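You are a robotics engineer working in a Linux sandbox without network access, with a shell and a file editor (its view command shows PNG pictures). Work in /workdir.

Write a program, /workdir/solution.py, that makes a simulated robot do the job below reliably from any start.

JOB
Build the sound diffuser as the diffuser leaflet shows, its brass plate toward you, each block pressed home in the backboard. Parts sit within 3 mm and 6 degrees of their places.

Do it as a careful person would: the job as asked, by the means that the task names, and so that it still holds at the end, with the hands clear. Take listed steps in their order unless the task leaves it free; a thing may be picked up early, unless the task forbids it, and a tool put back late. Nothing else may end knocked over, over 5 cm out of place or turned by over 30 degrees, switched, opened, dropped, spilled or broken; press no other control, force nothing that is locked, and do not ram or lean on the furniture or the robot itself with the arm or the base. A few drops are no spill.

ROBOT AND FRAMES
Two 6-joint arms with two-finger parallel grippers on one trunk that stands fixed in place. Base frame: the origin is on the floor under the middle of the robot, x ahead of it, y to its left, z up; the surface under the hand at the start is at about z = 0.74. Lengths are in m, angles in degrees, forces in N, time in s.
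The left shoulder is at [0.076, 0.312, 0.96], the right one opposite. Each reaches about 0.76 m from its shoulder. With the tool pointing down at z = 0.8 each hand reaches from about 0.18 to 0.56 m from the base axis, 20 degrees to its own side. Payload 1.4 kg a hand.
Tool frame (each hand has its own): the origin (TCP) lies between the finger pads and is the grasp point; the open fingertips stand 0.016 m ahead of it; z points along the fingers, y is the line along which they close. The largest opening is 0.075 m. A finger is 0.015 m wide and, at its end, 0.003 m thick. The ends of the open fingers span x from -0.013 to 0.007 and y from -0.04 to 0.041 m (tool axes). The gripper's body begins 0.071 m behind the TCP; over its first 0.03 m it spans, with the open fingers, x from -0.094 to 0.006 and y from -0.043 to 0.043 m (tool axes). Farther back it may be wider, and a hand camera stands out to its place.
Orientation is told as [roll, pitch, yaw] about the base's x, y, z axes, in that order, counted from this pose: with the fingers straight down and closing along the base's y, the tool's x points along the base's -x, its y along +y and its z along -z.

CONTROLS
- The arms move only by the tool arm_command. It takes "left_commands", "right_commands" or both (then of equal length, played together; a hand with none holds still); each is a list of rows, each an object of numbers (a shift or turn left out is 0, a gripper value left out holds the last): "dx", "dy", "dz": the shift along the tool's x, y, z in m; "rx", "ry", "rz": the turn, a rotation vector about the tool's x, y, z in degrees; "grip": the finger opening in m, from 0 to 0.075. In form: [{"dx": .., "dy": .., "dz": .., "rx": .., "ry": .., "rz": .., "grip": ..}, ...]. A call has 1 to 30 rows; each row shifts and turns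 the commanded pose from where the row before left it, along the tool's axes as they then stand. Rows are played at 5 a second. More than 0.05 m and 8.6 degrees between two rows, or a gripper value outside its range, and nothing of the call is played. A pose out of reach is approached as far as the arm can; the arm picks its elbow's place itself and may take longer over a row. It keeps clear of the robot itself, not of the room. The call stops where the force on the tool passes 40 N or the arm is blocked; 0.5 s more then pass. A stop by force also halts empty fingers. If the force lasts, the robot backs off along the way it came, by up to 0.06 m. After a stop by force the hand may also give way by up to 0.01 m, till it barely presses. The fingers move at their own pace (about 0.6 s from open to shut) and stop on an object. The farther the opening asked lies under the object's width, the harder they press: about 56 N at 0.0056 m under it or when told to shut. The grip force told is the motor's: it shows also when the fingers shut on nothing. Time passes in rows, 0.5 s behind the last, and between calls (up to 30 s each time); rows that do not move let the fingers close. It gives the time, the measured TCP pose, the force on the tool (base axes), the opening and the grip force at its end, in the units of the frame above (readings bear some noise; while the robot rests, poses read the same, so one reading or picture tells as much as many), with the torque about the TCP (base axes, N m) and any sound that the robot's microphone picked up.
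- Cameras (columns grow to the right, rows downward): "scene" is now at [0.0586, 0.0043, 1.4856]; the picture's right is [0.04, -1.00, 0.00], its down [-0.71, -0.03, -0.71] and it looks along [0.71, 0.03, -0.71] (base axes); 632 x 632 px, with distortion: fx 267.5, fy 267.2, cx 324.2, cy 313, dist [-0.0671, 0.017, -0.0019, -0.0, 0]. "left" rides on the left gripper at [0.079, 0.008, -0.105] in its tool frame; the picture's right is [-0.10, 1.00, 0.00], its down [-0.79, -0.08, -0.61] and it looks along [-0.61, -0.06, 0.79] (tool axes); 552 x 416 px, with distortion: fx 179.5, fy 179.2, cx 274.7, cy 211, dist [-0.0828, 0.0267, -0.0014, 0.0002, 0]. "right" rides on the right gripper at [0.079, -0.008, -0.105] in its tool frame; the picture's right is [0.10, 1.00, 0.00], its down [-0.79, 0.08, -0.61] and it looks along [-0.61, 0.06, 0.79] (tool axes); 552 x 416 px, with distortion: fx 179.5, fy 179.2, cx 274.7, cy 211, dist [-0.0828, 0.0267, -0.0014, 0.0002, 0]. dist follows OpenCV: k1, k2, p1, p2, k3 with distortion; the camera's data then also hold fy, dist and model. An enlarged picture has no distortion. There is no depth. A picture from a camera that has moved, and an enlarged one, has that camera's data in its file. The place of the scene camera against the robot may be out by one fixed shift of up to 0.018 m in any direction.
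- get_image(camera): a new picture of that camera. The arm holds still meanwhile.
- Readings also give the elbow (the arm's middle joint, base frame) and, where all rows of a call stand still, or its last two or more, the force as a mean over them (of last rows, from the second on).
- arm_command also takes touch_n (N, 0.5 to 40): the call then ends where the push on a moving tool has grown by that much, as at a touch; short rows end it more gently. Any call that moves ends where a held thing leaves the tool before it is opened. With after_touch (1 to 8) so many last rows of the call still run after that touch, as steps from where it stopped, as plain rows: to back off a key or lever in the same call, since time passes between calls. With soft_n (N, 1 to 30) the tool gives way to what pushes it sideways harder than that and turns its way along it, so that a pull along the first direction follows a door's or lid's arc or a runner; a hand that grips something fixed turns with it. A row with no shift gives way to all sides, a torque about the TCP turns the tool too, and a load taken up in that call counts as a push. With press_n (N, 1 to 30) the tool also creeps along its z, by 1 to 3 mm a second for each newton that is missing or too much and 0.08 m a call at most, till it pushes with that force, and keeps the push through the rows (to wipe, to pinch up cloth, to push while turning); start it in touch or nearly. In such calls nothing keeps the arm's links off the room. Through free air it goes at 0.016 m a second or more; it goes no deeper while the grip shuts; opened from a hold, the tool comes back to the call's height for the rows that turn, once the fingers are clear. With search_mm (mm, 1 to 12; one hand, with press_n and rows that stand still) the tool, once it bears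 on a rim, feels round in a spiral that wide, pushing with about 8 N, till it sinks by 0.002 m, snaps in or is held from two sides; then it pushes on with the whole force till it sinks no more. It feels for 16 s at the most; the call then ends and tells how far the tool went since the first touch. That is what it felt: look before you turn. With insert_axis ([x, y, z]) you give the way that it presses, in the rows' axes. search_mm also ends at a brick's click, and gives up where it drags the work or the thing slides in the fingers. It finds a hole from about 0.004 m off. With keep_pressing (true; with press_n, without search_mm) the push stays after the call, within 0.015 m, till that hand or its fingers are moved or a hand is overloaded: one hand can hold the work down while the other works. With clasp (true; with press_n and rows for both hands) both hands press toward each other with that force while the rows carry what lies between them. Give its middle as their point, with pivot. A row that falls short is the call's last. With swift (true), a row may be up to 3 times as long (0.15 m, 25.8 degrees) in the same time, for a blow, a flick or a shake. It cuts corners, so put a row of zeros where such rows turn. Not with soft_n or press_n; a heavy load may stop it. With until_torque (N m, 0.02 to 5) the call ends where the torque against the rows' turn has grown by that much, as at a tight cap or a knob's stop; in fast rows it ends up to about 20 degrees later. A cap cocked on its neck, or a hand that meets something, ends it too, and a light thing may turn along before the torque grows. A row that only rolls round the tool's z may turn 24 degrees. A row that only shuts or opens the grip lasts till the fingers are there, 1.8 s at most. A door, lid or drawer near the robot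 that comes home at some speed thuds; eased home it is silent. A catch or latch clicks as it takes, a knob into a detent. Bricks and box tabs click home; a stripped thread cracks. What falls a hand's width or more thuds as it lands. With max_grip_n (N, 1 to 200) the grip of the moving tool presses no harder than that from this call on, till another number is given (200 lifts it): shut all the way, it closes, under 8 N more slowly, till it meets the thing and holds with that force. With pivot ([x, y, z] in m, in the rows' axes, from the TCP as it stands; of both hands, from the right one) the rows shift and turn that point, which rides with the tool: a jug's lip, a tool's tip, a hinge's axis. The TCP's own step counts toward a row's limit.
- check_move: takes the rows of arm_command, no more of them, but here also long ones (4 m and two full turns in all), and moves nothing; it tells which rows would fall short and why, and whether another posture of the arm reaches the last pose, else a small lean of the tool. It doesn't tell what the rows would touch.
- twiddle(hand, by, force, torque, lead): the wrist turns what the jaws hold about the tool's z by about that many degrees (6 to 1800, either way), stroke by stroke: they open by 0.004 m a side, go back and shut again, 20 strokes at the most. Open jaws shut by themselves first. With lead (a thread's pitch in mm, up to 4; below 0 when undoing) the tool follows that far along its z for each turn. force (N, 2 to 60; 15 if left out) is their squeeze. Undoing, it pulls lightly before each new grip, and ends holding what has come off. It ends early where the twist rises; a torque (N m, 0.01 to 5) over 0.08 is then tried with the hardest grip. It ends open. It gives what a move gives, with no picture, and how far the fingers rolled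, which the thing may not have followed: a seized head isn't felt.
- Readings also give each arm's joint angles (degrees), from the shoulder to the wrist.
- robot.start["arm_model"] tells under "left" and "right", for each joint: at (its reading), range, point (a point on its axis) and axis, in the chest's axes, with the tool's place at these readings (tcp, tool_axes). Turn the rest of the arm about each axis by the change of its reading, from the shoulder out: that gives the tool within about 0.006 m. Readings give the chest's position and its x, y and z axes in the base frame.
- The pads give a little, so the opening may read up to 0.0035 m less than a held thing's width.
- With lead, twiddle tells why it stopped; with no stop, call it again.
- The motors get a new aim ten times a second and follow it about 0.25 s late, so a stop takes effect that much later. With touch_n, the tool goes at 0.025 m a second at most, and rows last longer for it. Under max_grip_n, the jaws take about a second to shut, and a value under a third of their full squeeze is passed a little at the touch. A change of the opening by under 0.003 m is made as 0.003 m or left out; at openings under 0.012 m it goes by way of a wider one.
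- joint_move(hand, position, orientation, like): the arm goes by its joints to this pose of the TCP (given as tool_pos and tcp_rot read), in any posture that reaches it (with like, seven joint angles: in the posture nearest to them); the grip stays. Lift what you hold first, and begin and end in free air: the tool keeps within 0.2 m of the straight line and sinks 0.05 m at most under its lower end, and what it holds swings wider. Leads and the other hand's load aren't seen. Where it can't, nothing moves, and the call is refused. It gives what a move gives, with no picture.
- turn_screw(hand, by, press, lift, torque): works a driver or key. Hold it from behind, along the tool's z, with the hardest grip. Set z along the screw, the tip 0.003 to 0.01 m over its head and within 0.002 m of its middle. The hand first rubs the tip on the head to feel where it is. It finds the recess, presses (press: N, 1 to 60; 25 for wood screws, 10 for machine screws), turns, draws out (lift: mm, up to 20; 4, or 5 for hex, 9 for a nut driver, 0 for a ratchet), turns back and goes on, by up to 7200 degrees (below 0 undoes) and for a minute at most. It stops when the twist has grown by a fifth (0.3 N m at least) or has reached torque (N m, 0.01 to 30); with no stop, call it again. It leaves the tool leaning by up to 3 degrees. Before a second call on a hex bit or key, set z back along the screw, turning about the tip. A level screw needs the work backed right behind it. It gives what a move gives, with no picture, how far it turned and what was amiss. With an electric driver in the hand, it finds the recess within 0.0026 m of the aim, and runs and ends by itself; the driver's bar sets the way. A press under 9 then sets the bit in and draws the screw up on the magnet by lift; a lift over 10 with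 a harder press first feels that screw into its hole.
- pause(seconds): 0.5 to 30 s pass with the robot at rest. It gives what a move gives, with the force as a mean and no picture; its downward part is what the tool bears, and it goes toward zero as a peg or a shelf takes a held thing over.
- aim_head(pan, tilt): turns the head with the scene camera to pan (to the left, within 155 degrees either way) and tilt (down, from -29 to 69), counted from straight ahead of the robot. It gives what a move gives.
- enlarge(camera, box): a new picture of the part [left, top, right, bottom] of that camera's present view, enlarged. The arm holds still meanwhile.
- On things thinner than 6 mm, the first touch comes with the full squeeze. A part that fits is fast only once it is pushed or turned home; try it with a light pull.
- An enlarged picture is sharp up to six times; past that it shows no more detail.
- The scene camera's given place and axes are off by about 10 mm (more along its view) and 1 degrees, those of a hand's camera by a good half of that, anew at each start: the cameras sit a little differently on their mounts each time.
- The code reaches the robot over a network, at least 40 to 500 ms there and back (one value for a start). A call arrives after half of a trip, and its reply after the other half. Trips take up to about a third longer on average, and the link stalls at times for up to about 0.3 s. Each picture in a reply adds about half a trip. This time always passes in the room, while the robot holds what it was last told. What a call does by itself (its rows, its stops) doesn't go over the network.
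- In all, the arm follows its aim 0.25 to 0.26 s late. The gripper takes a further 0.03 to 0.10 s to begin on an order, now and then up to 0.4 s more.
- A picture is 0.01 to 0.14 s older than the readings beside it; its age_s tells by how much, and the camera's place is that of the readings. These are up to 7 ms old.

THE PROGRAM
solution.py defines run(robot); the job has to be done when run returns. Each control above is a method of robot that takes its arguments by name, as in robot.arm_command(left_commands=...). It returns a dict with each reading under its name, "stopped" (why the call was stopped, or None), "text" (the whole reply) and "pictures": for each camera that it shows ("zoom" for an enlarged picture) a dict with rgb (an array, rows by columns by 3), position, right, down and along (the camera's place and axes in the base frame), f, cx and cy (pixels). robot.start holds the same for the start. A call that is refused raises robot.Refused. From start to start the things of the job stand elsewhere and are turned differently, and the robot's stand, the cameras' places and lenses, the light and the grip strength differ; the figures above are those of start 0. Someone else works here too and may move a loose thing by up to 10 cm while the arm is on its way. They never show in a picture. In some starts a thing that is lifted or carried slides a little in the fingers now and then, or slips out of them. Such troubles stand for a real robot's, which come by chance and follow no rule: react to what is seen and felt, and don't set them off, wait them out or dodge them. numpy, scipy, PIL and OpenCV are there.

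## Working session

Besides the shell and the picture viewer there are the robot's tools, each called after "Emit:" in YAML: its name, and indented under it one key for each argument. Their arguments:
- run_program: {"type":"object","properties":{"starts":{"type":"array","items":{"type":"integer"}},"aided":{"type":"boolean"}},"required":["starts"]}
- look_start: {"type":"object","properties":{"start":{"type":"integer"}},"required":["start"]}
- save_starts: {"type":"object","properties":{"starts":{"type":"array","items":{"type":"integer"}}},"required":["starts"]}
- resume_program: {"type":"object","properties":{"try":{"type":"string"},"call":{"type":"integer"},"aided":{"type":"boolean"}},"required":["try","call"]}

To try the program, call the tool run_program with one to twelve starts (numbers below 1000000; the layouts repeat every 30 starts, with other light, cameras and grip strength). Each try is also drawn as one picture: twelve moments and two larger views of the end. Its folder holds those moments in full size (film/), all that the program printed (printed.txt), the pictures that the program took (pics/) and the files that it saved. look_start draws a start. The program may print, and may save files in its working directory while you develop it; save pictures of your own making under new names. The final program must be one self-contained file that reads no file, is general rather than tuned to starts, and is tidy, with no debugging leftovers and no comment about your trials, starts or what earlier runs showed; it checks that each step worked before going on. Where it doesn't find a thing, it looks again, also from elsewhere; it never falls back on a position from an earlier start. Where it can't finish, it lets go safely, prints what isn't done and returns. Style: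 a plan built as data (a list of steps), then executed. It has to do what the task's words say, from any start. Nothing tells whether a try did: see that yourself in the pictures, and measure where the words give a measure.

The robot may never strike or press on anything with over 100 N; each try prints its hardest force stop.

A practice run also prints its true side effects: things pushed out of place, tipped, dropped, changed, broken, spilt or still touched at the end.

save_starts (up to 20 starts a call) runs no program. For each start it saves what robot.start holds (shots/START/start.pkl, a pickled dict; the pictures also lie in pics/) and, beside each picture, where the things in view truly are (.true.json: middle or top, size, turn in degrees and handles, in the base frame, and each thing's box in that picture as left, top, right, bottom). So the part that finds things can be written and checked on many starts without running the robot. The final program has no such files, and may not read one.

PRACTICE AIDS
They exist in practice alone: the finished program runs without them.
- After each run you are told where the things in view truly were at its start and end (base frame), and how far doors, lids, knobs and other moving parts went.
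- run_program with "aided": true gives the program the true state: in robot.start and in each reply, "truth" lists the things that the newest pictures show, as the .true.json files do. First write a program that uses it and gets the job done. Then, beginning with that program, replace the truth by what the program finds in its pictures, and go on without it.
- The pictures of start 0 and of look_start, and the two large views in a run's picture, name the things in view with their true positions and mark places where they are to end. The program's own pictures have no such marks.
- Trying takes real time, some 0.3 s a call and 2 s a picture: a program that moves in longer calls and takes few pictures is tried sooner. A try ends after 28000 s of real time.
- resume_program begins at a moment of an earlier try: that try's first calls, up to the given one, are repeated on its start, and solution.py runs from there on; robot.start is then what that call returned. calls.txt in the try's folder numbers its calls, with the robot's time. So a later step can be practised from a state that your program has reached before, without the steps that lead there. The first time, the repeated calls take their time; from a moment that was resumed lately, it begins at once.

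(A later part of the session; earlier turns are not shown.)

```bash
cd /workdir/dev; cat p3_hand_vision.py p4_arm.py e4.py
```

```text
# ---------------------------------------------------------------- the gripper as its own camera sees it

def finger_corners(gap, side):
    """A hull round one finger, in the tool's axes."""
    inner = gap / 2 - 0.001
    return np.vstack([box_corners([-0.009, inner, 0.017], [0.007, inner + 0.005, 0.017]),
                      box_corners([-0.057, inner, -0.044], [0.008, inner + 0.022, -0.044]),
                      box_corners([-0.095, inner, -0.072], [0.008, inner + 0.036, -0.072])]) * [1, side, 1]


def gripper_solids(tool, gap):
    hulls = [finger_corners(gap, -1), finger_corners(gap, 1), box_corners([-0.1, -0.07, -0.2], [0.01, 0.07, -0.068])]
    return [placed_planes(hull_planes(hull), tool) for hull in hulls]


def fingertip(gap, side):
    """The corner of the fingertip that stands highest in the hand's picture."""
    return np.array([0.005, side * (gap / 2 + 0.0016), 0.015])


def mount_from_fingertips(picture, mount, gap):
    """The camera's true place on the tool, from where the open fingertips show against the bare table."""
    view = View(picture, Pose(np.eye(3), np.zeros(3)), mount)
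    grey = cv2.GaussianBlur(view.rgb.max(axis=2), (0, 0), 1.0)
    tips = np.array([fingertip(gap, side) for side in (-1, 1)])
    seen, reach = [], int(0.12 * view.f)
    for u, v in view.project(tips).astype(int):
        left, top = max(u - reach, 0), max(v - reach, 0)
        window = grey[top:v + reach, left:u + reach]
        finger, table = np.percentile(window, 3), np.median(window[:5])
        dark = (window < 0.65 * finger + 0.35 * table).astype(np.uint8)
        dark = cv2.morphologyEx(dark, cv2.MORPH_OPEN, np.ones((9, 3)))
        count, labels, stats, _ = cv2.connectedComponentsWithStats(dark)
        if count < 2 or table < finger + 40:
            return None
        rows, columns = np.nonzero(labels == 1 + stats[1:, cv2.CC_STAT_AREA].argmax())
        if rows.min() == 0 or np.ptp(columns[rows <= rows.min() + 5]) > 0.035 * view.f:
            return None
        seen.append([left + columns[rows <= rows.min() + 5].mean(), top + rows.min()])
    freedom, state = spread(0.008, 0.008, 0.6, 0.6), np.zeros(6)

    def miss(at):
        return (view.project(tips, mount.nudged(freedom @ at)) - seen).ravel()

    for _ in range(5):
        slope = np.array([(miss(state + 1e-3 * e) - miss(state)) / 1e-3 for e in np.eye(6)]).T
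        state -= np.linalg.solve(slope.T @ slope + np.eye(6), slope.T @ miss(state) + state)
    return mount.nudged(freedom @ state) if np.abs(state).max() < 4 else None


def swing_search(view, bodies, solids, reach, rolls):
    """The likeliest few rig poses among those that turn the camera by up to reach degrees and roll it."""
    parts = [projected_edges(view, body.pose, edge_points(view, body, solids)) for body in bodies]
    world, _, normals, _ = (np.concatenate(column) for column in zip(*parts))
    if len(world) < 10:
        return [view.rig]
    every = len(world) // 220 + 1
    camera, step = view.camera, 3.0 / view.f
    rays = (world[::every] - camera.p) @ camera.R
    line = np.arange(-int(np.radians(reach) / step), int(np.radians(reach) / step) + 1) * step
    swings = np.array([(a, b, np.radians(c)) for c in rolls for a in line for b in line])
    support = []
    for some in np.array_split(swings, len(rolls)):
        local = rays @ turn(some)
        support.append(view.edge_support(view.centre + view.f * local[..., :2] / local[..., 2:], normals[::every], 2.5))
    support, rigs = np.concatenate(support), []
    for _ in range(3):
        best = swings[support.argmax()]
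        rigs.append(Pose(camera.R @ turn(best), camera.p) @ view.mount.inverse())
        support[np.linalg.norm((swings - best)[:, :2], axis=1) < 3.5 * step] = -1
    return rigs


# ---------------------------------------------------------------- an arm

JOINTS = [0, 1, 3, 4, 5, 6]
HAND_BOX = [110, 45, 440, 294]
TIP_BOX = [185, 135, 365, 271]


def read_pose(reply, hand):
    angles = Rotation.from_euler("xyz", reply[hand + "_tcp_rot"], degrees=True)
    return Pose(angles.as_matrix() @ FINGERS_DOWN, np.array(reply[hand + "_tool_pos"], float))


def leaning(position, tilt, yaw=0.0):
    """A tool pose with the fingers pointing down and, by tilt degrees, away from the robot."""
    return Pose(turn(yaw * Z) @ turn(-np.radians(tilt) * Y) @ FINGERS_DOWN, np.array(position, float))


class Kinematics:
    def __init__(self, model, chest):
        self.rest = np.radians(model["at"])[JOINTS]
        self.limits = np.radians(model["range"])[JOINTS]
        self.points = np.array(model["point"])[JOINTS] + chest
        self.axes = np.array(model["axis"])[JOINTS]
        self.axes /= np.linalg.norm(self.axes, axis=1, keepdims=True)
        self.tool = Pose(Rotation.from_matrix(np.array(model["tool_axes"]).T).as_matrix(), model["tcp"] + chest)

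    def forward(self, angles):
        """The tool's pose and its Jacobian."""
        link, axes, points = Pose(np.eye(3), np.zeros(3)), [], []
        for R, axis, point in zip(turn(self.axes * (angles - self.rest)[:, None]), self.axes, self.points):
            axes.append(link.R @ axis)
            points.append(link.apply(point))
            link = link @ Pose(R, point - R @ point)
        tool = link @ self.tool
        return tool, np.r_[np.cross(axes, tool.p - points).T, np.transpose(axes)]

    def inverse(self, pose, angles=None):
        """Joint angles for the pose, and whether they reach it."""
        angles = np.radians([15.0, 45, 70, 40, 90, 15]) if angles is None else angles
        scale = np.array([1, 1, 1, 0.2, 0.2, 0.2])
        for _ in range(25):
            tool, jacobian = self.forward(angles)
            miss, jacobian = tool.twist_to(pose) * scale, jacobian * scale[:, None]
            if np.linalg.norm(miss) < 2e-6:
                return angles, True
            step = np.linalg.solve(jacobian.T @ jacobian + 1e-6 * np.eye(6), jacobian.T @ miss)
            angles = np.clip(angles + step * min(1, 0.3 / np.abs(step).max()), *self.limits.T)
        return angles, False


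class Arm:
    """Moves one tool to true poses: it allows for the joints' friction and for what the readings are off by."""

    def __init__(self, robot, hand):
        self.robot, self.hand, self.side = robot, hand, 1 if hand == "left" else -1
        self.reply = robot.start
        self.kinematics = Kinematics(robot.start["arm_model"][hand], np.array(robot.start["chest position"]))
        self.aim = self.read
        self.given_mount = self.read.inverse() @ camera_pose(robot.start["pictures"][hand])
        self.mount = self.given_mount
        self.sightings = []
        self.error = np.zeros(6)
        self.lag = np.radians([[0.25, 1.3, 0.9, 0.9, 0.5, 0.5]] * 2)

    @property
    def read(self):
        return read_pose(self.reply, self.hand)

    @property
    def tool(self):
        return self.read.nudged(self.error)

    @property
    def gap(self):
        return self.reply[self.hand + "_finger_gap"]

    @property
    def angles(self):
        return self.kinematics.inverse(self.read, np.radians(self.reply[self.hand + "_joint angles"])[JOINTS])[0]

    def expect_error_at(self, position):
        """Takes the readings' error from earlier sightings near that position, the recent ones first."""
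        if self.sightings:
            places, errors = (np.array(column) for column in zip(*self.sightings))
            weights = 0.9 ** np.arange(len(places))[::-1] / (np.sum((places - position) ** 2, axis=1) + 0.02 ** 2) ** 2
            self.error = weights @ errors / weights.sum()

    def rows_to(self, aim, step):
        twist = self.aim.twist_to(aim)
        count = int(max(np.linalg.norm(twist[:3]) / step, np.linalg.norm(twist[3:]) / np.radians(7.0))) + 1
        rows = []
        for _ in range(count):
            local = np.r_[twist[:3] @ self.aim.R, np.degrees(twist[3:] @ self.aim.R)] / count
            rows.append(dict(zip(("dx", "dy", "dz", "rx", "ry", "rz"), local.tolist())))
            self.aim = self.aim.nudged(twist / count)
        return rows

    def play(self, rows, **options):
        self.reply = self.robot.arm_command(**{self.hand + "_commands": rows}, **options)
        return self.reply["stopped"]

    def move(self, *poses, step=0.03, rests=1, grip=None, **options):
        """Goes through the poses in straight lines. Each joint is led by the lag it showed last in that direction."""
        before = angles = self.angles
        aimed = self.kinematics.inverse(self.aim, before)[0]
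        rows = []
        for pose in poses:
            wanted = self.kinematics.inverse(pose.nudged(-self.error), angles)[0]
            way = wanted - angles
            moving = np.abs(way) > np.radians([0.03, 0.08, 0.08, 0.08, 0.08, 0.15])
            aimed = np.where(moving, wanted + np.where(way > 0, self.lag[0], -self.lag[1]),
                             angles + 0.6 * (aimed - angles))
            rows += self.rows_to(self.kinematics.forward(aimed)[0], step)
            angles = wanted
        if grip is not None:
            rows[0]["grip"] = grip
        stopped = self.play(rows + [{"dz": 0.0}] * rests, **options)
        if not stopped:
            after = self.angles
            for joint in np.nonzero(moving)[0]:
                sign, which = (1, 0) if way[joint] > 0 else (-1, 1)
                if sign * (after - before)[joint] > np.radians(0.08):
                    share = 0.3 if abs(way[joint]) > np.radians(10) else 0.7
                    self.lag[which, joint] += share * (sign * (aimed - after)[joint] - self.lag[which, joint])
        return stopped

    def set_grip(self, gap, rests=0, **options):
        return self.play([{"grip": gap}] + [{"dz": 0.0}] * rests, **options)

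    def picture(self, box):
        return self.robot.enlarge(camera=self.hand, box=box)["pictures"]["zoom"]

    def view(self):
        picture = self.picture(HAND_BOX)
        read = camera_pose(picture) @ self.given_mount.inverse()
        return View(picture, read.nudged(self.error), self.mount), read

    def note_sighting(self, read, tool):
        self.error = read.twist_to(tool)
        self.sightings.append((read.p, self.error))


import pickle,time
np.set_printoptions(precision=1,suppress=True,linewidth=170)
U=np.array([1e3,1e3,1e3,57.3,57.3,57.3])
def mm(a,b): return a.twist_to(b)*U
LOG=[]
def look(A,bodies,held=None,wide=False):
    v,read=A.view();t=time.time()
    hb=lambda: [] if held is None else Block(held[0],v.rig@held[1]).solids()
    sol=lambda: solids_of(bodies)()+gripper_solids(v.rig,A.gap)+hb()
    v.rig=swing_search(v,bodies,sol(),7 if wide else 2.5,(-5,-2.5,0,2.5,5) if wide else (0,))[0]
    r=fit(v,spread(.012,.012,3,3),[(b,FIXED if isinstance(b,Board) else spread(.0005,0,0,.5)) for b in bodies],sol,narrowing(10))
    A.note_sighting(read,v.rig)
    out=None
    if held is not None:
        b=Block(held[0],v.rig@held[1])
        rb=fit(v,FIXED,[(b,spread(.004,.004,3,2))],lambda: solids_of(bodies+[b])()+gripper_solids(v.rig,A.gap),narrowing(14))
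        out=v.rig.inverse()@b.pose
        print('  held',rb,'change',mm(held[1],out),'at',b.pose.p*1e3,turn_vector(b.pose.R)*57.3)
    print('  look err',A.error*U,round(sum(a*b for a,b in r)/sum(a for a,b in r),2),round(time.time()-t,2))
    return out
def truth(A,near):
    for th in A.reply.get('truth',[]) if not isinstance(A.reply.get('truth'),dict) else A.reply['truth']['things']:
        if ('block' in th['name'] and np.linalg.norm(np.array(th['centre'][:2])-near[:2])<0.02) or 'board' in th['name']: print('   T',th['name'],th['centre'],th['yaw'],th['tilt'],th['foot_top_z'])
def txt(A): print('   |',' | '.join(l for l in A.reply['text'].split('\n') if not l.startswith(('right','chest','head','left_elbow','left_joint','left joints'))))
def run(robot):
    lay=[('short',.45,.22,-3),('tall',.61,-.29,-3),('medium',.53,-.215,-1),('tall',.51,.295,0),('short',.45,-.215,1),('medium',.45,.145,7),('extra tall',.53,.22,4),('short',.53,.145,2),('extra tall',.51,-.365,7),('tall',.45,-.29,-4),('short',.61,.145,-5),('extra tall',.61,.22,2),('medium',.61,-.215,-6),('tall',.53,-.29,-7)]
    bl=[Block(k,upright(x,y,.762,np.radians(a))) for k,x,y,a in lay]
    B=Board(upright(.52,-.035,.772,0),[(r,c) for r in range(3) for c in range(5) if (r,c)!=(1,2)])
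    A=Arm(robot,'left')
    A.move(leaning([.27,.25,.98],0),leaning([.27,.22,.90],0),step=.04)
    A.mount=mount_from_fingertips(A.picture(TIP_BOX),A.mount,A.gap);print('mount',mm(A.given_mount,A.mount))
    look(A,[B]+bl,wide=True)
    for b,cell,tilt,mode in ((bl[0],(2,0),25,'search'),(bl[7],(0,1),30,'plain'),(bl[5],(1,0),25,'search')):
        G=leaning([-0.005,0,b.height-0.003],tilt)
        g=b.pose@G
        A.expect_error_at(g.p)
        A.move(Pose(A.tool.R,np.r_[A.tool.p[:2],.93]),Pose(g.R,np.r_[g.p[:2],.93]),g.shifted([0,0,.06]),grip=0.058,step=.04)
        look(A,[B]+bl);g=b.pose@G
        A.move(g.shifted([0,0,.025]));print('pre',mm(g,A.tool))
        A.move(g);print('at',mm(g,A.tool))
        A.set_grip(0.0);txt(A);truth(A,b.pose.p)
        held=A.tool.inverse()@b.pose;bl=[x for x in bl if x is not b]
        A.move(A.tool.shifted([0,0,.08]));txt(A)
        held=look(A,[B]+bl,(b.kind,held));truth(A,b.pose.p)
        seat=B.seat(cell);tgt=lambda h: seat.shifted([0,0,h])@held.inverse()
        A.move(tgt(.09),tgt(.06))
        held=look(A,[B]+bl,(b.kind,held));truth(A,seat.p)
        for h in (.04,.025,.017):
            A.move(tgt(h),step=.015);print('h',h,mm(seat,A.tool@held))
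            held=look(A,[B]+bl,(b.kind,held));truth(A,seat.p)
        axis=(A.tool.R.T@-Z).tolist()
        if mode=='search':
            A.play([{'dz':0.0}]*3,press_n=20,search_mm=4,insert_axis=axis);txt(A)
        else:
            for h in (.009,.003,-.002,-.008):
                st=A.move(tgt(h),step=.005);print('h',h,mm(seat,A.tool@held));txt(A);truth(A,seat.p)
        print('after',mm(seat,A.tool@held))
        held=look(A,[B]+bl,(b.kind,held));truth(A,seat.p)
        A.set_grip(0.05);txt(A);truth(A,seat.p)
        p0=A.read
        A.play([dict(zip(('dx','dy','dz'),(A.read.R.T@Z*.02).tolist()))]*4+[{'dz':0.}]);txt(A);print('lifted',mm(p0,A.read))
        print(robot.check_move(left_commands=[{'dz':0.001}])['text'])
        a=A.read;A.reply=robot.joint_move(hand='left',position=a.p.tolist(),orientation=A.reply['left_tcp_rot']);A.aim=a;txt(A)
        B.seated[cell]=b.kind
        look(A,[B]+bl);truth(A,seat.p)
```

```bash
cd /workdir; ls runs/009_start0 runs/009_start0/film; cat runs/009_start0/printed.txt | cut -c1-420 | head -150
```

```text
runs/009_start0:
calls.txt
film
film.png
pics
printed.txt
solution.py

runs/009_start0/film:
00_0s.png
01_6s.png
02_18s.png
03_37s.png
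04_44s.png
05_50s.png
06_61s.png
07_66s.png
08_72s.png
09_77s.png
10_90s.png
11_94s.png
mount [ 2.5 -4.  -0.2  0.2  0.  -0.2]
  look err [0.2 4.2 2.5 0.4 2.6 2.5] 0.85 0.32
  look err [-2.9  3.2 -2.7 -0.6  2.8  1.8] 0.93 0.24
pre [-5.2 -1.5 22.5 -0.3  0.9 -0.4]
at [-0.4  1.3 -0.2  0.3  0.4  0.2]
   | time_s: 10.0 | left_tool_pos: [0.4493, 0.2182, 0.787] | left_tcp_rot: [1.1, -27.9, -5.0] | left_force: [-1.5, -0.5, 3.1] | left_mean force: [-0.31, -0.37, 3.19] | left_ft_torque: [0.04, 0.12, 0.03] | left_finger_gap: 0.039 | left_finger_force: 55.7
   T short block [0.45, 0.221, 0.768] -93.0 0 [0.75, 0.787]
   T diffuser backboard [0.52, -0.035, 0.761] -90.0 0 [0.75, 0.772]
   | time_s: 11.6 | left_tool_pos: [0.4501, 0.2183, 0.868] | left_tcp_rot: [1.0, -28.1, -5.0] | left_force: [-0.6, 0.1, -2.7] | left_ft_torque: [0.01, -0.02, -0.05] | left_finger_gap: 0.039 | left_finger_force: 55.7
  held [(39, 0.9201961024378223)] change [ 0.4  0.9 -1.1  0.2  0.6 -0. ] at [449.8 221.1 842. ] [-0.2  0.5 -3.1]
  look err [-2.8  3.2 -3.9 -0.6  2.8  1.7] 0.91 0.31
   T short block [0.45, 0.221, 0.848] -93.0 0 [0.829, 0.866]
   T diffuser backboard [0.52, -0.035, 0.761] -90.0 0 [0.75, 0.772]
  held [(39, 0.9533186839125145)] change [ 0.2 -0.   0.   0.   0.5  0.1] at [480.3  51.  833.2] [ 0.8 -0.  -0.6]
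  look err [-0.5  8.6 -5.1  0.8  2.6  1.8] 0.88 0.3
   T short block [0.481, 0.051, 0.839] -91.0 1 [0.82, 0.858]
   T diffuser backboard [0.52, -0.035, 0.761] -90.0 0 [0.75, 0.772]
h 0.04 [ 0.3 -1.5 39.  -0.  -0.1  0. ]
  held [(39, 0.9618288106500585)] change [ 0.  -0.   0.  -0.   0.  -0.1] at [479.9  49.7 810.6] [ 0.1 -0.   0.3]
  look err [ 0.1 11.1 -5.2  0.9  2.6  2. ] 0.89 0.33
   T short block [0.48, 0.05, 0.816] -90.0 1 [0.797, 0.835]
   T diffuser backboard [0.52, -0.035, 0.761] -90.0 0 [0.75, 0.772]
h 0.025 [-0.   1.1 24.5 -0.  -0.2  0.2]
  held [(39, 0.9727874904085396)] change [ 0.1  0.1 -0.1 -0.1  0.  -0. ] at [478.9  50.  796.3] [-0.1 -0.1  0.4]
  look err [ 0.2 11.4 -5.2  0.9  2.7  2.1] 0.86 0.34
   T short block [0.479, 0.05, 0.802] -90.0 1 [0.783, 0.821]
   T diffuser backboard [0.52, -0.035, 0.761] -90.0 0 [0.75, 0.772]
h 0.017 [ 0.9 -0.2 18.1 -0.1 -0.1  0.1]
  held [(39, 0.9731183625849112)] change [ 0.1  0.  -0.1 -0.  -0.   0. ] at [479.9  48.8 789.8] [-0.1 -0.1  0.1]
  look err [ 0.5 11.4 -5.1  0.8  2.7  2.2] 0.86 0.34
   T short block [0.481, 0.048, 0.795] -90.0 1 [0.776, 0.814]
   T diffuser backboard [0.52, -0.035, 0.761] -90.0 0 [0.75, 0.772]
   | time_s: 37.1 | left_tool_pos: [0.4763, 0.037, 0.8097] | left_tcp_rot: [-1.3, -33.1, -2.0] | left_force: [-2.4, 1.0, 8.0] | left_mean force: [-2.03, 1.31, 7.94] | left_ft_torque: [0.16, -0.03, 0.08] | left_finger_gap: 0.039 | left_finger_force: 56.0 | the left tool went since the first touch: [0.0002, 0.0005, -0.0008]
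after [ 3.2 -1.1 11.5 -0.7 -4.1 -0.7]
  held [(39, 0.9645354686194219)] change [-0.2 -0.  -1.6  0.1 -2.3 -0. ] at [481.7  48.4 785.3] [-0.7 -6.6 -0.9]
  look err [ 0.9 12.2 -4.3  0.9  2.4  2.1] 0.86 0.34
   T short block [0.483, 0.048, 0.789] -91.0 6 [0.769, 0.81]
   T diffuser backboard [0.52, -0.035, 0.761] -90.0 0 [0.75, 0.772]
   | time_s: 38.7 | left_tool_pos: [0.471, 0.0372, 0.7951] | left_tcp_rot: [-1.1, -31.2, -2.9] | left_force: [-1.1, 0.9, 5.1] | left_mean force: [-1.15, 0.73, 5.9] | left_ft_torque: [0.16, 0.02, 0.05] | left_finger_gap: 0.0502 | left_finger_force: 0.2
   T short block [0.476, 0.049, 0.785] -90.0 21 [0.761, 0.809]
   T diffuser backboard [0.52, -0.035, 0.761] -90.0 0 [0.75, 0.772]
   | time_s: 40.3 | left_tool_pos: [0.4648, 0.0417, 0.8454] | left_tcp_rot: [0.7, -27.9, -3.3] | left_force: [0.2, -0.4, -1.1] | left_ft_torque: [0.01, -0.02, -0.03] | left_finger_gap: 0.0499 | left_finger_force: 0.1
lifted [-6.2  4.5 50.3  1.7  3.2  0.5]
every row is in reach
   | time_s: 41.1 | left_tool_pos: [0.4638, 0.0431, 0.8444] | left_tcp_rot: [1.0, -27.6, -3.4] | left_force: [1.4, -0.9, -0.1] | left_ft_torque: [0.02, 0.04, 0.02] | left_finger_gap: 0.0499 | left_finger_force: 0.2
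  look err [-1.   9.8 -5.6  0.9  2.6  1.9] 0.85 0.33
   T short block [0.475, 0.049, 0.784] -90.0 16 [0.76, 0.807]
   T diffuser backboard [0.52, -0.035, 0.761] -90.0 0 [0.75, 0.772]
  look err [-3.4  7.7 -5.  -0.   2.8  1.8] 0.82 0.3
pre [ 0.4 -0.5 23.9 -0.1  0.  -0.1]
at [-1.2  0.8 -0.8  0.2  0.2 -0. ]
   | time_s: 48.1 | left_tool_pos: [0.5283, 0.1376, 0.7888] | left_tcp_rot: [0.1, -33.0, 0.0] | left_force: [-0.9, -0.3, 1.4] | left_mean force: [-0.28, -0.12, 1.07] | left_ft_torque: [-0.04, 0.05, 0.0] | left_finger_gap: 0.039 | left_finger_force: 56.0
   T short block [0.53, 0.144, 0.769] -88.0 0 [0.75, 0.787]
   T diffuser backboard [0.52, -0.035, 0.761] -90.0 0 [0.75, 0.772]
   | time_s: 49.7 | left_tool_pos: [0.5279, 0.1385, 0.8692] | left_tcp_rot: [0.1, -33.0, 0.0] | left_force: [-0.4, 0.2, -0.5] | left_ft_torque: [-0.01, -0.08, -0.01] | left_finger_gap: 0.039 | left_finger_force: 55.9
  held [(37, 0.9218378855828331)] change [ 1.1  0.1 -1.2 -0.1  0.9  0.3] at [529. 145. 841.] [0.  1.1 1.6]
  look err [-1.7  6.7 -6.5 -0.2  2.9  1.9] 0.84 0.34
   T short block [0.529, 0.144, 0.847] -88.0 0 [0.829, 0.866]
   T diffuser backboard [0.52, -0.035, 0.761] -90.0 0 [0.75, 0.772]
  held [(37, 0.9268753929637132)] change [-0.  -0.1 -0.3 -0.1 -0.4  0.1] at [565.4   6.3 847.7] [ 0.1 -2.1 -0.8]
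  look err [-1.1 10.1 -8.2  0.7  2.5  1.7] 0.93 0.32
   T short block [0.566, 0.006, 0.853] -91.0 2 [0.834, 0.873]
   T diffuser backboard [0.52, -0.035, 0.761] -90.0 0 [0.75, 0.772]
h 0.04 [ 0.6 -1.  41.6 -0.1 -0.2 -0.1]
  held [(37, 0.9277849220009202)] change [ 0.   0.1  0.  -0.2  0.1  0.1] at [562.6   4.5 814.4] [ 0.2 -0.3 -0.3]
  look err [-1.7  8.9 -6.9  0.8  2.4  1.6] 0.8 0.32
   T short block [0.563, 0.004, 0.82] -90.0 0 [0.801, 0.839]
   T diffuser backboard [0.52, -0.035, 0.761] -90.0 0 [0.75, 0.772]
h 0.025 [ 0.1 -2.1 27.5 -0.  -0.4 -0.3]
  held [(37, 0.9062483762955583)] change [-0.1 -0.2 -0.1  0.6 -0.3 -0.2] at [563.2   4.3 799.5] [-0.7 -0.5 -0.4]
  look err [-1.7  8.5 -7.2  0.8  2.6  1.5] 0.78 0.31
   T short block [0.563, 0.004, 0.805] -90.0 1 [0.786, 0.824]
   T diffuser backboard [0.52, -0.035, 0.761] -90.0 0 [0.75, 0.772]
h 0.017 [-0.7 -1.2 13.6 -0.1  0.2 -0.1]
  held [(37, 0.955478322285635)] change [ 0.4 -0.1 -0.1  0.   0.7  0.2] at [561.8   5.  785.1] [-0.2  0.6 -0.2]
  look err [-1.9  8.5 -7.6  0.7  2.2  1.6] 0.75 0.4
   T short block [0.563, 0.005, 0.791] -90.0 0 [0.772, 0.81]
   T diffuser backboard [0.52, -0.035, 0.761] -90.0 0 [0.75, 0.772]
h 0.009 [ 1.  -1.2 12.5 -0.3 -0.2  0. ]
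   | time_s: 58.4 | left_tool_pos: [0.5619, -0.0024, 0.8132] | left_tcp_rot: [-1.1, -33.5, -0.5] | left_force: [1.7, -1.4, 1.7] | left_ft_torque: [-0.01, 0.11, -0.06] | left_finger_gap: 0.039 | left_finger_force: 56.1
   T short block [0.564, 0.005, 0.789] -90.0 0 [0.77, 0.808]
   T diffuser backboard [0.52, -0.035, 0.761] -90.0 0 [0.75, 0.772]
h 0.003 [ 0.4 -1.5 10.3 -0.3 -0.3  0. ]
   | time_s: 60.6 | left_tool_pos: [0.5613, -0.0027, 0.811] | left_tcp_rot: [-1.1, -33.6, -0.5] | left_force: [-2.6, 1.6, 5.2] | left_ft_torque: [-0.05, 0.06, -0.07] | left_finger_gap: 0.039 | left_finger_force: 55.4
   T short block [0.564, 0.005, 0.789] -90.0 1 [0.77, 0.808]
   T diffuser backboard [0.52, -0.035, 0.761] -90.0 0 [0.75, 0.772]
h -0.002 [ 0.6 -1.6  9.9 -0.3 -0.3  0. ]
   | time_s: 61.8 | left_tool_pos: [0.5615, -0.0028, 0.8106] | left_tcp_rot: [-1.1, -33.6, -0.5] | left_force: [-2.0, 1.2, 8.7] | left_ft_torque: [-0.02, 0.08, -0.07] | left_finger_gap: 0.039 | left_finger_force: 56.2
   T short block [0.564, 0.005, 0.789] -90.0 1 [0.77, 0.808]
   T diffuser backboard [0.52, -0.035, 0.761] -90.0 0 [0.75, 0.772]
h -0.008 [ 0.4 -1.5  9.3 -0.4 -0.5 -0.1]
   | time_s: 63.1 | left_tool_pos: [0.5612, -0.0027, 0.81] | left_tcp_rot: [-1.2, -33.8, -0.6] | left_force: [-3.5, 1.3, 12.1] | left_ft_torque: [-0.01, 0.22, -0.06] | left_finger_gap: 0.039 | left_finger_force: 55.5
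   T short block [0.564, 0.005, 0.789] -90.0 1 [0.77, 0.808]
   T diffuser backboard [0.52, -0.035, 0.761] -90.0 0 [0.75, 0.772]
after [ 0.4 -1.5  9.3 -0.4 -0.5 -0.1]
  held [(37, 0.9494758532679715)] change [-0.  -0.1  0.1  0.2  0.   0.1] at [563.3   5.4 783.1] [-0.5 -0.4 -0.4]
  look err [-1.5  9.  -5.6  0.7  2.3  1.6] 0.74 0.29
   T short block [0.564, 0.005, 0.789] -90.0 1 [0.77, 0.808]
   T diffuser backboard [0.52, -0.035, 0.761] -90.0 0 [0.75, 0.772]
   | time_s: 65.7 | left_tool_pos: [0.5604, -0.0039, 0.8124] | left_tcp_rot: [-1.2, -33.9, -0.8] | left_force: [0.7, -0.1, 0.2] | left_mean force: [-0.14, 0.14, 0.46] | left_ft_torque: [0.02, -0.03, 0.02] | left_finger_gap: 0.0499 | left_finger_force: 0.1
   T short block [0.563, 0.007, 0.78] -90.0 0 [0.761, 0.798]
   T diffuser backboard [0.521, -0.035, 0.761] -90.0 0 [0.75, 0.772]
   | time_s: 67.3 | left_tool_pos: [0.5619, -0.0021, 0.8561] | left_tcp_rot: [-0.7, -33.2, -0.9] | left_force: [-2.7, 2.1, -1.1] | left_ft_torque: [-0.01, -0.01, -0.03] | left_finger_gap: 0.0499 | left_finger_force: 0.0
lifted [ 1.5  1.8 43.7  0.4  0.7  0.2]
every row is in reach
   | time_s: 68.1 | left_tool_pos: [0.5606, -0.002, 0.8559] | left_tcp_rot: [-0.5, -32.9, -1.1] | left_force: [1.6, -1.2, 1.0] | left_ft_torque: [0.0, 0.01, -0.03] | left_finger_gap: 0.0499 | left_finger_force: 0.0
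  look err [-2.5  8.7 -8.2  0.7  2.2  1.6] 0.82 0.3
   T short block [0.563, 0.007, 0.78] -90.0 0 [0.761, 0.798]
   T diffuser backboard [0.521, -0.035, 0.761] -90.0 0 [0.75, 0.772]
  look err [-3.1  5.9 -4.   0.3  2.6  1.9] 0.8 0.32
pre [ 1.3 -1.7 19.6 -0.1 -0.1  0. ]
at [-0.2 -0.1 -1.5 -0.   0.  -0. ]
   | time_s: 75.0 | left_tool_pos: [0.4493, 0.1384, 0.8118] | left_tcp_rot: [-0.9, -27.8, 5.3] | left_force: [-0.6, -0.4, 2.8] | left_mean force: [-0.4, -0.46, 2.37] | left_ft_torque: [0.03, 0.06, 0.03] | left_finger_gap: 0.039 | left_finger_force: 56.0
   T medium block [0.45, 0.144, 0.781] -83.0 0 [0.75, 0.812]
   T diffuser backboard [0.521, -0.035, 0.761] -90.0 0 [0.75, 0.772]
   | time_s: 76.6 | left_tool_pos: [0.449, 0.139, 0.8902] | left_tcp_rot: [-0.6, -27.5, 5.1] | left_force: [-0.4, 0.1, -1.3] | left_ft_torque: [-0.06, -0.04, -0.04] | left_finger_gap: 0.039 | left_finger_force: 55.9
  held [(45, 0.9366579751317367)] change [ 1.3 -0.8 -0.6  0.3  1.   0.1] at [448.8 145.3 839.4] [-0.2  1.5  6.8]
  look err [-2.3  6.3 -4.7  0.1  2.7  1.8] 0.81 0.33
   T medium block [0.45, 0.145, 0.858] -83.0 1 [0.827, 0.889]
   T diffuser backboard [0.521, -0.035, 0.761] -90.0 0 [0.75, 0.772]
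  held [(46, 0.9677551183749425)] change [ 0.4 -0.3  2.1  0.4 -0.8  0.4] at [522.1  52.6 829.1] [ 0.5 -0.8 -0.2]
  look err [-0.7  9.9 -5.8  0.6  2.8  2. ] 0.78 0.37
   T medium block [0.522, 0.052, 0.848] -90.0 2 [0.816, 0.88]
   T diffuser backboard [0.521, -0.035, 0.761] -90.0 0 [0.75, 0.772]
h 0.04 [ 0.6  0.1 41.2 -0.2 -0.2 -0.2]
  held [(46, 0.9555865478480434)] change [-0.2 -0.1  0.1  0.1 -0.2 -0.1] at [522.3  49.3 813.2] [-0.2 -0.4 -0.1]
  look err [ 0.3 10.7 -5.9  0.9  2.6  2. ] 0.8 0.33
   T medium block [0.522, 0.049, 0.832] -90.0 1 [0.801, 0.864]
   T diffuser backboard [0.521, -0.035, 0.761] -90.0 0 [0.75, 0.772]
h 0.025 [ 0.7 -0.4 25.4 -0.4 -0.1  0.2]
  held [(46, 0.9291975377999869)] change [-0.2 -0.2  0.2  0.3 -0.1  0.2] at [521.4  47.7 797.5] [-0.7 -0.2 -0.1]
  look err [ 0.2 10.5 -5.5  0.7  2.5  2. ] 0.79 0.35
   T medium block [0.52, 0.048, 0.817] -90.0 1 [0.785, 0.848]
   T diffuser backboard [0.521, -0.035, 0.761] -90.0 0 [0.75, 0.772]
h 0.017 [ 0.9  1.7 16.5  0.2  0.   0.1]
  held [(37, 0.9316856751059475)] change [ 0.8  0.3 -0.7 -0.4  0.3  0. ] at [519.9  50.7 787.9] [0.5 0.2 0.5]
  look err [-0.4 10.5 -5.9  0.6  2.5  2.2] 0.75 0.32
   T medium block [0.52, 0.05, 0.807] -89.0 1 [0.776, 0.839]
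   T diffuser backboard [0.521, -0.035, 0.761] -90.0 0 [0.75, 0.772]
   | time_s: 90.0 | left_tool_pos: [0.5189, 0.0403, 0.8251] | left_tcp_rot: [-1.5, -29.7, -0.5] | left_force: [-1.3, 0.7, 4.8] | left_mean force: [-2.48, 1.15, 7.16] | left_ft_torque: [-0.14, -0.23, -0.02] | left_finger_gap: 0.039 | left_finger_force: 56.2 | the left tool went since the first touch: [0.0006, 0.0002, -0.0104] | heard: snap | stopped in row 3 (left hand): it sank and bears again, or is held from two si
after [ 2.6  1.  -0.3 -0.7 -1.8  0.5]
  held [(29, 0.9215636062554303)] change [ 1.1  0.1 -1.  -0.2  2.5  0.3] at [520.6  48.7 772. ] [-0.4  1.   0.1]
  look err [-1.6  9.2 -5.9  0.7  2.6  1.9] 0.73 0.32
   T medium block [0.521, 0.049, 0.791] -90.0 0 [0.76, 0.822]
   T diffuser backboard [0.521, -0.035, 0.761] -90.0 0 [0.75, 0.772]
   | time_s: 91.4 | left_tool_pos: [0.5198, 0.0404, 0.8257] | left_tcp_rot: [-1.7, -29.9, -0.4] | left_force: [1.5, -0.3, -0.3] | left_mean force: [0.47, -0.4, 0.75] | left_ft_torque: [0.01, 0.03, 0.01] | left_finger_gap: 0.0502 | left_finger_force: 0.1
   T medium block [0.521, 0.049, 0.791] -90.0 0 [0.76, 0.822]
   T diffuser backboard [0.521, -0.035, 0.761] -90.0 0 [0.75, 0.772]
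   | time_s: 93.0 | left_tool_pos: [0.519, 0.0416, 0.8855] | left_tcp_rot: [-0.8, -28.6, -0.9] | left_force: [-0.5, -0.4, -2.1] | left_ft_torque: [0.0, -0.03, 0.02] | left_finger_gap: 0.0502 | left_finger_force: 0.0
lifted [-0.8  1.2 59.8  0.8  1.3 -0.1]
```

View /workdir/start0/pics/000_scene.png

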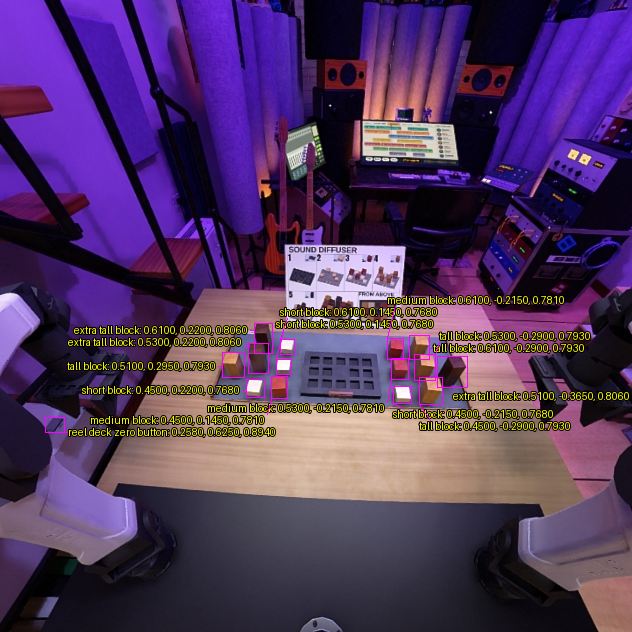

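View /workdir/runs/009_start0/film.png

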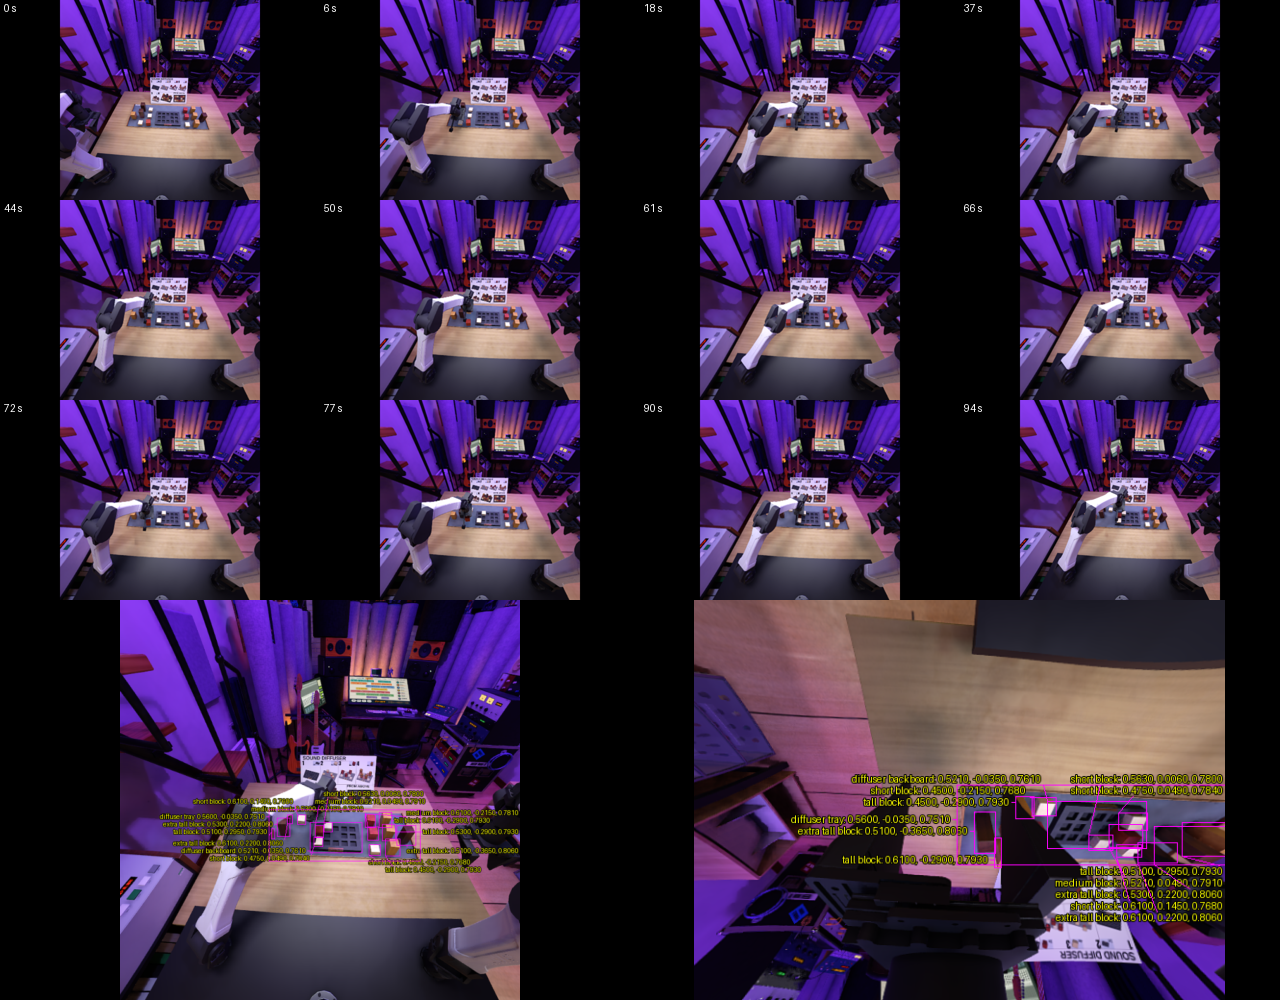

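```bash
cd /workdir; ls runs/009_start0/pics | head -80; cat dev/mont.py dev/viz.py dev/t1.py; cat dev/t3.py | head -60; ls runs/008_start0 runs/008_start0/pics | head -60
```

```text
000_left.json
000_left.png
000_right.json
000_right.png
000_scene.json
000_scene.png
002_zoom.json
002_zoom.png
003_zoom.json
003_zoom.png
006_zoom.json
006_zoom.png
012_zoom.json
012_zoom.png
014_zoom.json
014_zoom.png
016_zoom.json
016_zoom.png
019_zoom.json
019_zoom.png
021_zoom.json
021_zoom.png
024_zoom.json
024_zoom.png
029_zoom.json
029_zoom.png
032_zoom.json
032_zoom.png
038_zoom.json
038_zoom.png
040_zoom.json
040_zoom.png
042_zoom.json
042_zoom.png
045_zoom.json
045_zoom.png
047_zoom.json
047_zoom.png
053_zoom.json
053_zoom.png
059_zoom.json
059_zoom.png
062_zoom.json
062_zoom.png
068_zoom.json
068_zoom.png
070_zoom.json
070_zoom.png
072_zoom.json
072_zoom.png
075_zoom.json
075_zoom.png
077_zoom.json
077_zoom.png
080_zoom.json
080_zoom.png
085_zoom.json
085_zoom.png
import sys
from PIL import Image
out=sys.argv[1];cols=int(sys.argv[2]);fs=sys.argv[3:]
ims=[Image.open(f).convert('RGB') for f in fs]
w=max(i.width for i in ims);rows=[ims[i:i+cols] for i in range(0,len(ims),cols)]
H=[max(i.height for i in r) for r in rows]
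W=Image.new('RGB',(w*cols,sum(H)));y=0
for r,h in zip(rows,H):
    for k,i in enumerate(r): W.paste(i,(k*w,y))
    y+=h
W.save(out)
import numpy as np, cv2
def overlay(S,view,bodies,solids,scale=2):
    im=cv2.resize(np.clip(255*(view.rgb/255)**0.7,0,255).astype(np.uint8),None,fx=scale,fy=scale,interpolation=cv2.INTER_CUBIC)
    for b in bodies:
        pts=S.edge_points(view,b,solids)
        if not len(pts): continue
        w,px,n,sg=S.projected_edges(view,b.pose,pts)
        off,wt=S.find_edges(view,px,n,sg,1.5)
        for p,k in zip(px,wt):
            cv2.circle(im,(int(round(((p[0]+.5)*scale-.5)*16)),int(round(((p[1]+.5)*scale-.5)*16))),int(20*scale/2+4),(0,255,0) if k>0.4 else (255,255,0),-1,cv2.LINE_AA,4)
    return im
def save(path,ims,cols):
    h=max(i.shape[0] for i in ims);w=max(i.shape[1] for i in ims)
    rows=(len(ims)+cols-1)//cols
    W=np.zeros((rows*h,cols*w,3),np.uint8)
    for k,i in enumerate(ims): W[k//cols*h:k//cols*h+i.shape[0],k%cols*w:k%cols*w+i.shape[1]]=i
    cv2.imwrite(path,W[...,::-1])
import S,pickle,numpy as np,viz,time,json
from S import *
np.set_printoptions(precision=2,suppress=True,linewidth=150)
truth=[t for t in json.load(open('../shots/0/pics/000_scene.true.json'))['things'] if 'block' in t['name']]
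def blocks(): return [Block(t['name'][:-6],upright(*t['centre'][:2],.762,np.radians(t['yaw']+90))) for t in truth]
cells=[(r,c) for r in range(3) for c in range(5) if (r,c)!=(1,2)]
if __name__=='__main__':
  ims=[]
  for s in (0,3,5,22):
    log=pickle.load(open(f'../runs/008_start{s}/log.pkl','rb'))
    zs=[e[2]['pictures']['zoom'] for e in log if e[0]=='zoom' and e[1]=='scene']
    for k in (0,1,2):
        t=time.time()
        cam=camera_pose(zs[k]);v=View(zs[k],cam,Pose(np.eye(3),np.zeros(3)))
        B=Board(upright(.52,-.035,.772,0),cells);bl=blocks()
        p0=B.pose
        slide_search(v,B,[],0.04,0.002,[-0.02,0,0.02])
        v.rig=p0@B.pose.inverse()@v.rig;B.pose=p0
        r=fit(v,spread(.02,.02,2,2),[(B,FIXED)]+[(b,FIXED) for b in bl],solids_of([B]+bl),narrowing(6))
        print(s,k,round(v.f),cam.twist_to(v.rig)*[1e3,1e3,1e3,57.3,57.3,57.3],[round(x[1],2) for x in r],round(time.time()-t,2))
        if s==3 and k: ims.append(viz.overlay(S,v,[B]+bl,solids_of([B]+bl)(),1.5))
  viz.save('../pics/m.png',ims,2)
import S,pickle,numpy as np,viz,time
from S import *
from t1 import blocks,cells
from t2 import read_pose
np.set_printoptions(precision=1,suppress=True,linewidth=170)
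ims=[];R={}
for s in (0,3,5,22):
    log=pickle.load(open(f'../runs/008_start{s}/log.pkl','rb'))
    for h in('left','right'):
        zs=[e[2]['pictures']['zoom'] for e in log if e[0]=='zoom' and e[1]==h]
        st=log[0][1];M0=read_pose(st,h).inverse()@camera_pose(st['pictures'][h])
        M=mount_from_fingertips(zs[0],M0,0.075)
        print(s,h,M0.twist_to(M)*[1e3,1e3,1e3,57.3,57.3,57.3])
        for k,p in enumerate(zs):
            t=time.time()
            gap=[.075,.03][k] if k<2 else .06
            T=camera_pose(p)@M0.inverse()
            v=View(p,T,M);B=Board(upright(.52,-.035,.772,0),cells);bl=blocks()
            bodies=[B]+bl
            sol=lambda: solids_of(bodies)()+gripper_solids(v.rig,gap)
            best=None;all_=[]
            for rig in swing_search(v,bodies,sol(),7,(-6,-3,0,3,6)):
                v.rig=rig
                r=fit(v,spread(.012,.012,3,3),[(b,FIXED) for b in bodies],sol,narrowing(10))
                sc=sum(a*b for a,b in r)/sum(a for a,b in r);all_.append(round(sc,2))
                if best is None or sc>best[0]: best=(sc,v.rig)
            v.rig=best[1]
            print('   ',k,T.p*1e3,T.twist_to(v.rig)*[1e3,1e3,1e3,57.3,57.3,57.3],all_,round(time.time()-t,2))
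            if s==3 and h=='left' and k in(2,3,4,5): ims.append(viz.overlay(S,v,bodies,sol(),1.7))
            for b in [B]+bl:
                pts=edge_points(v,b,sol())
                if len(pts)==0 or best[0]<0.6: continue
                w,px,n,sg=projected_edges(v,b.pose,pts);off,wt=find_edges(v,px,n,sg,2)
                for P,W,px1,n1,o,k1 in zip(pts,w,px,n,off,wt):
                    if k1<0.4: continue
                    # residual as mm along each body axis
                    g=[(v.project(W+1e-3*b.pose.R[:,a])-px1)@n1 for a in range(3)]
                    R.setdefault(getattr(b,'kind','board'),[]).append((*P[0],*P[1],*g,o))
pickle.dump(R,open('res.pkl','wb'))
viz.save('../pics/m.png',ims,2)
runs/008_start0:
calls.txt
film
film.png
log.pkl
pics
printed.txt
solution.py

runs/008_start0/pics:
000_left.json
000_left.png
000_right.json
000_right.png
000_scene.json
000_scene.png
004_scene.json
004_scene.png
005_zoom.json
005_zoom.png
006_zoom.json
006_zoom.png
007_zoom.json
007_zoom.png
008_zoom.json
008_zoom.png
011_zoom.json
011_zoom.png
014_zoom.json
014_zoom.png
019_zoom.json
019_zoom.png
022_zoom.json
022_zoom.png
027_zoom.json
027_zoom.png
030_zoom.json
030_zoom.png
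035_zoom.json
035_zoom.png
041_zoom.json
041_zoom.png
044_zoom.json
044_zoom.png
049_zoom.json
049_zoom.png
052_zoom.json
052_zoom.png
057_zoom.json
057_zoom.png
060_zoom.json
060_zoom.png
065_zoom.json
065_zoom.png
```

```bash
cd /workdir; python dev/mont.py pics/m.png 3 runs/009_start0/pics/{006,019,021,024,053,080}_zoom.png; python dev/mont.py pics/m2.png 2 runs/008_start3/pics/00{5,6,7,8}_zoom.png
```

```text
(no output)
```

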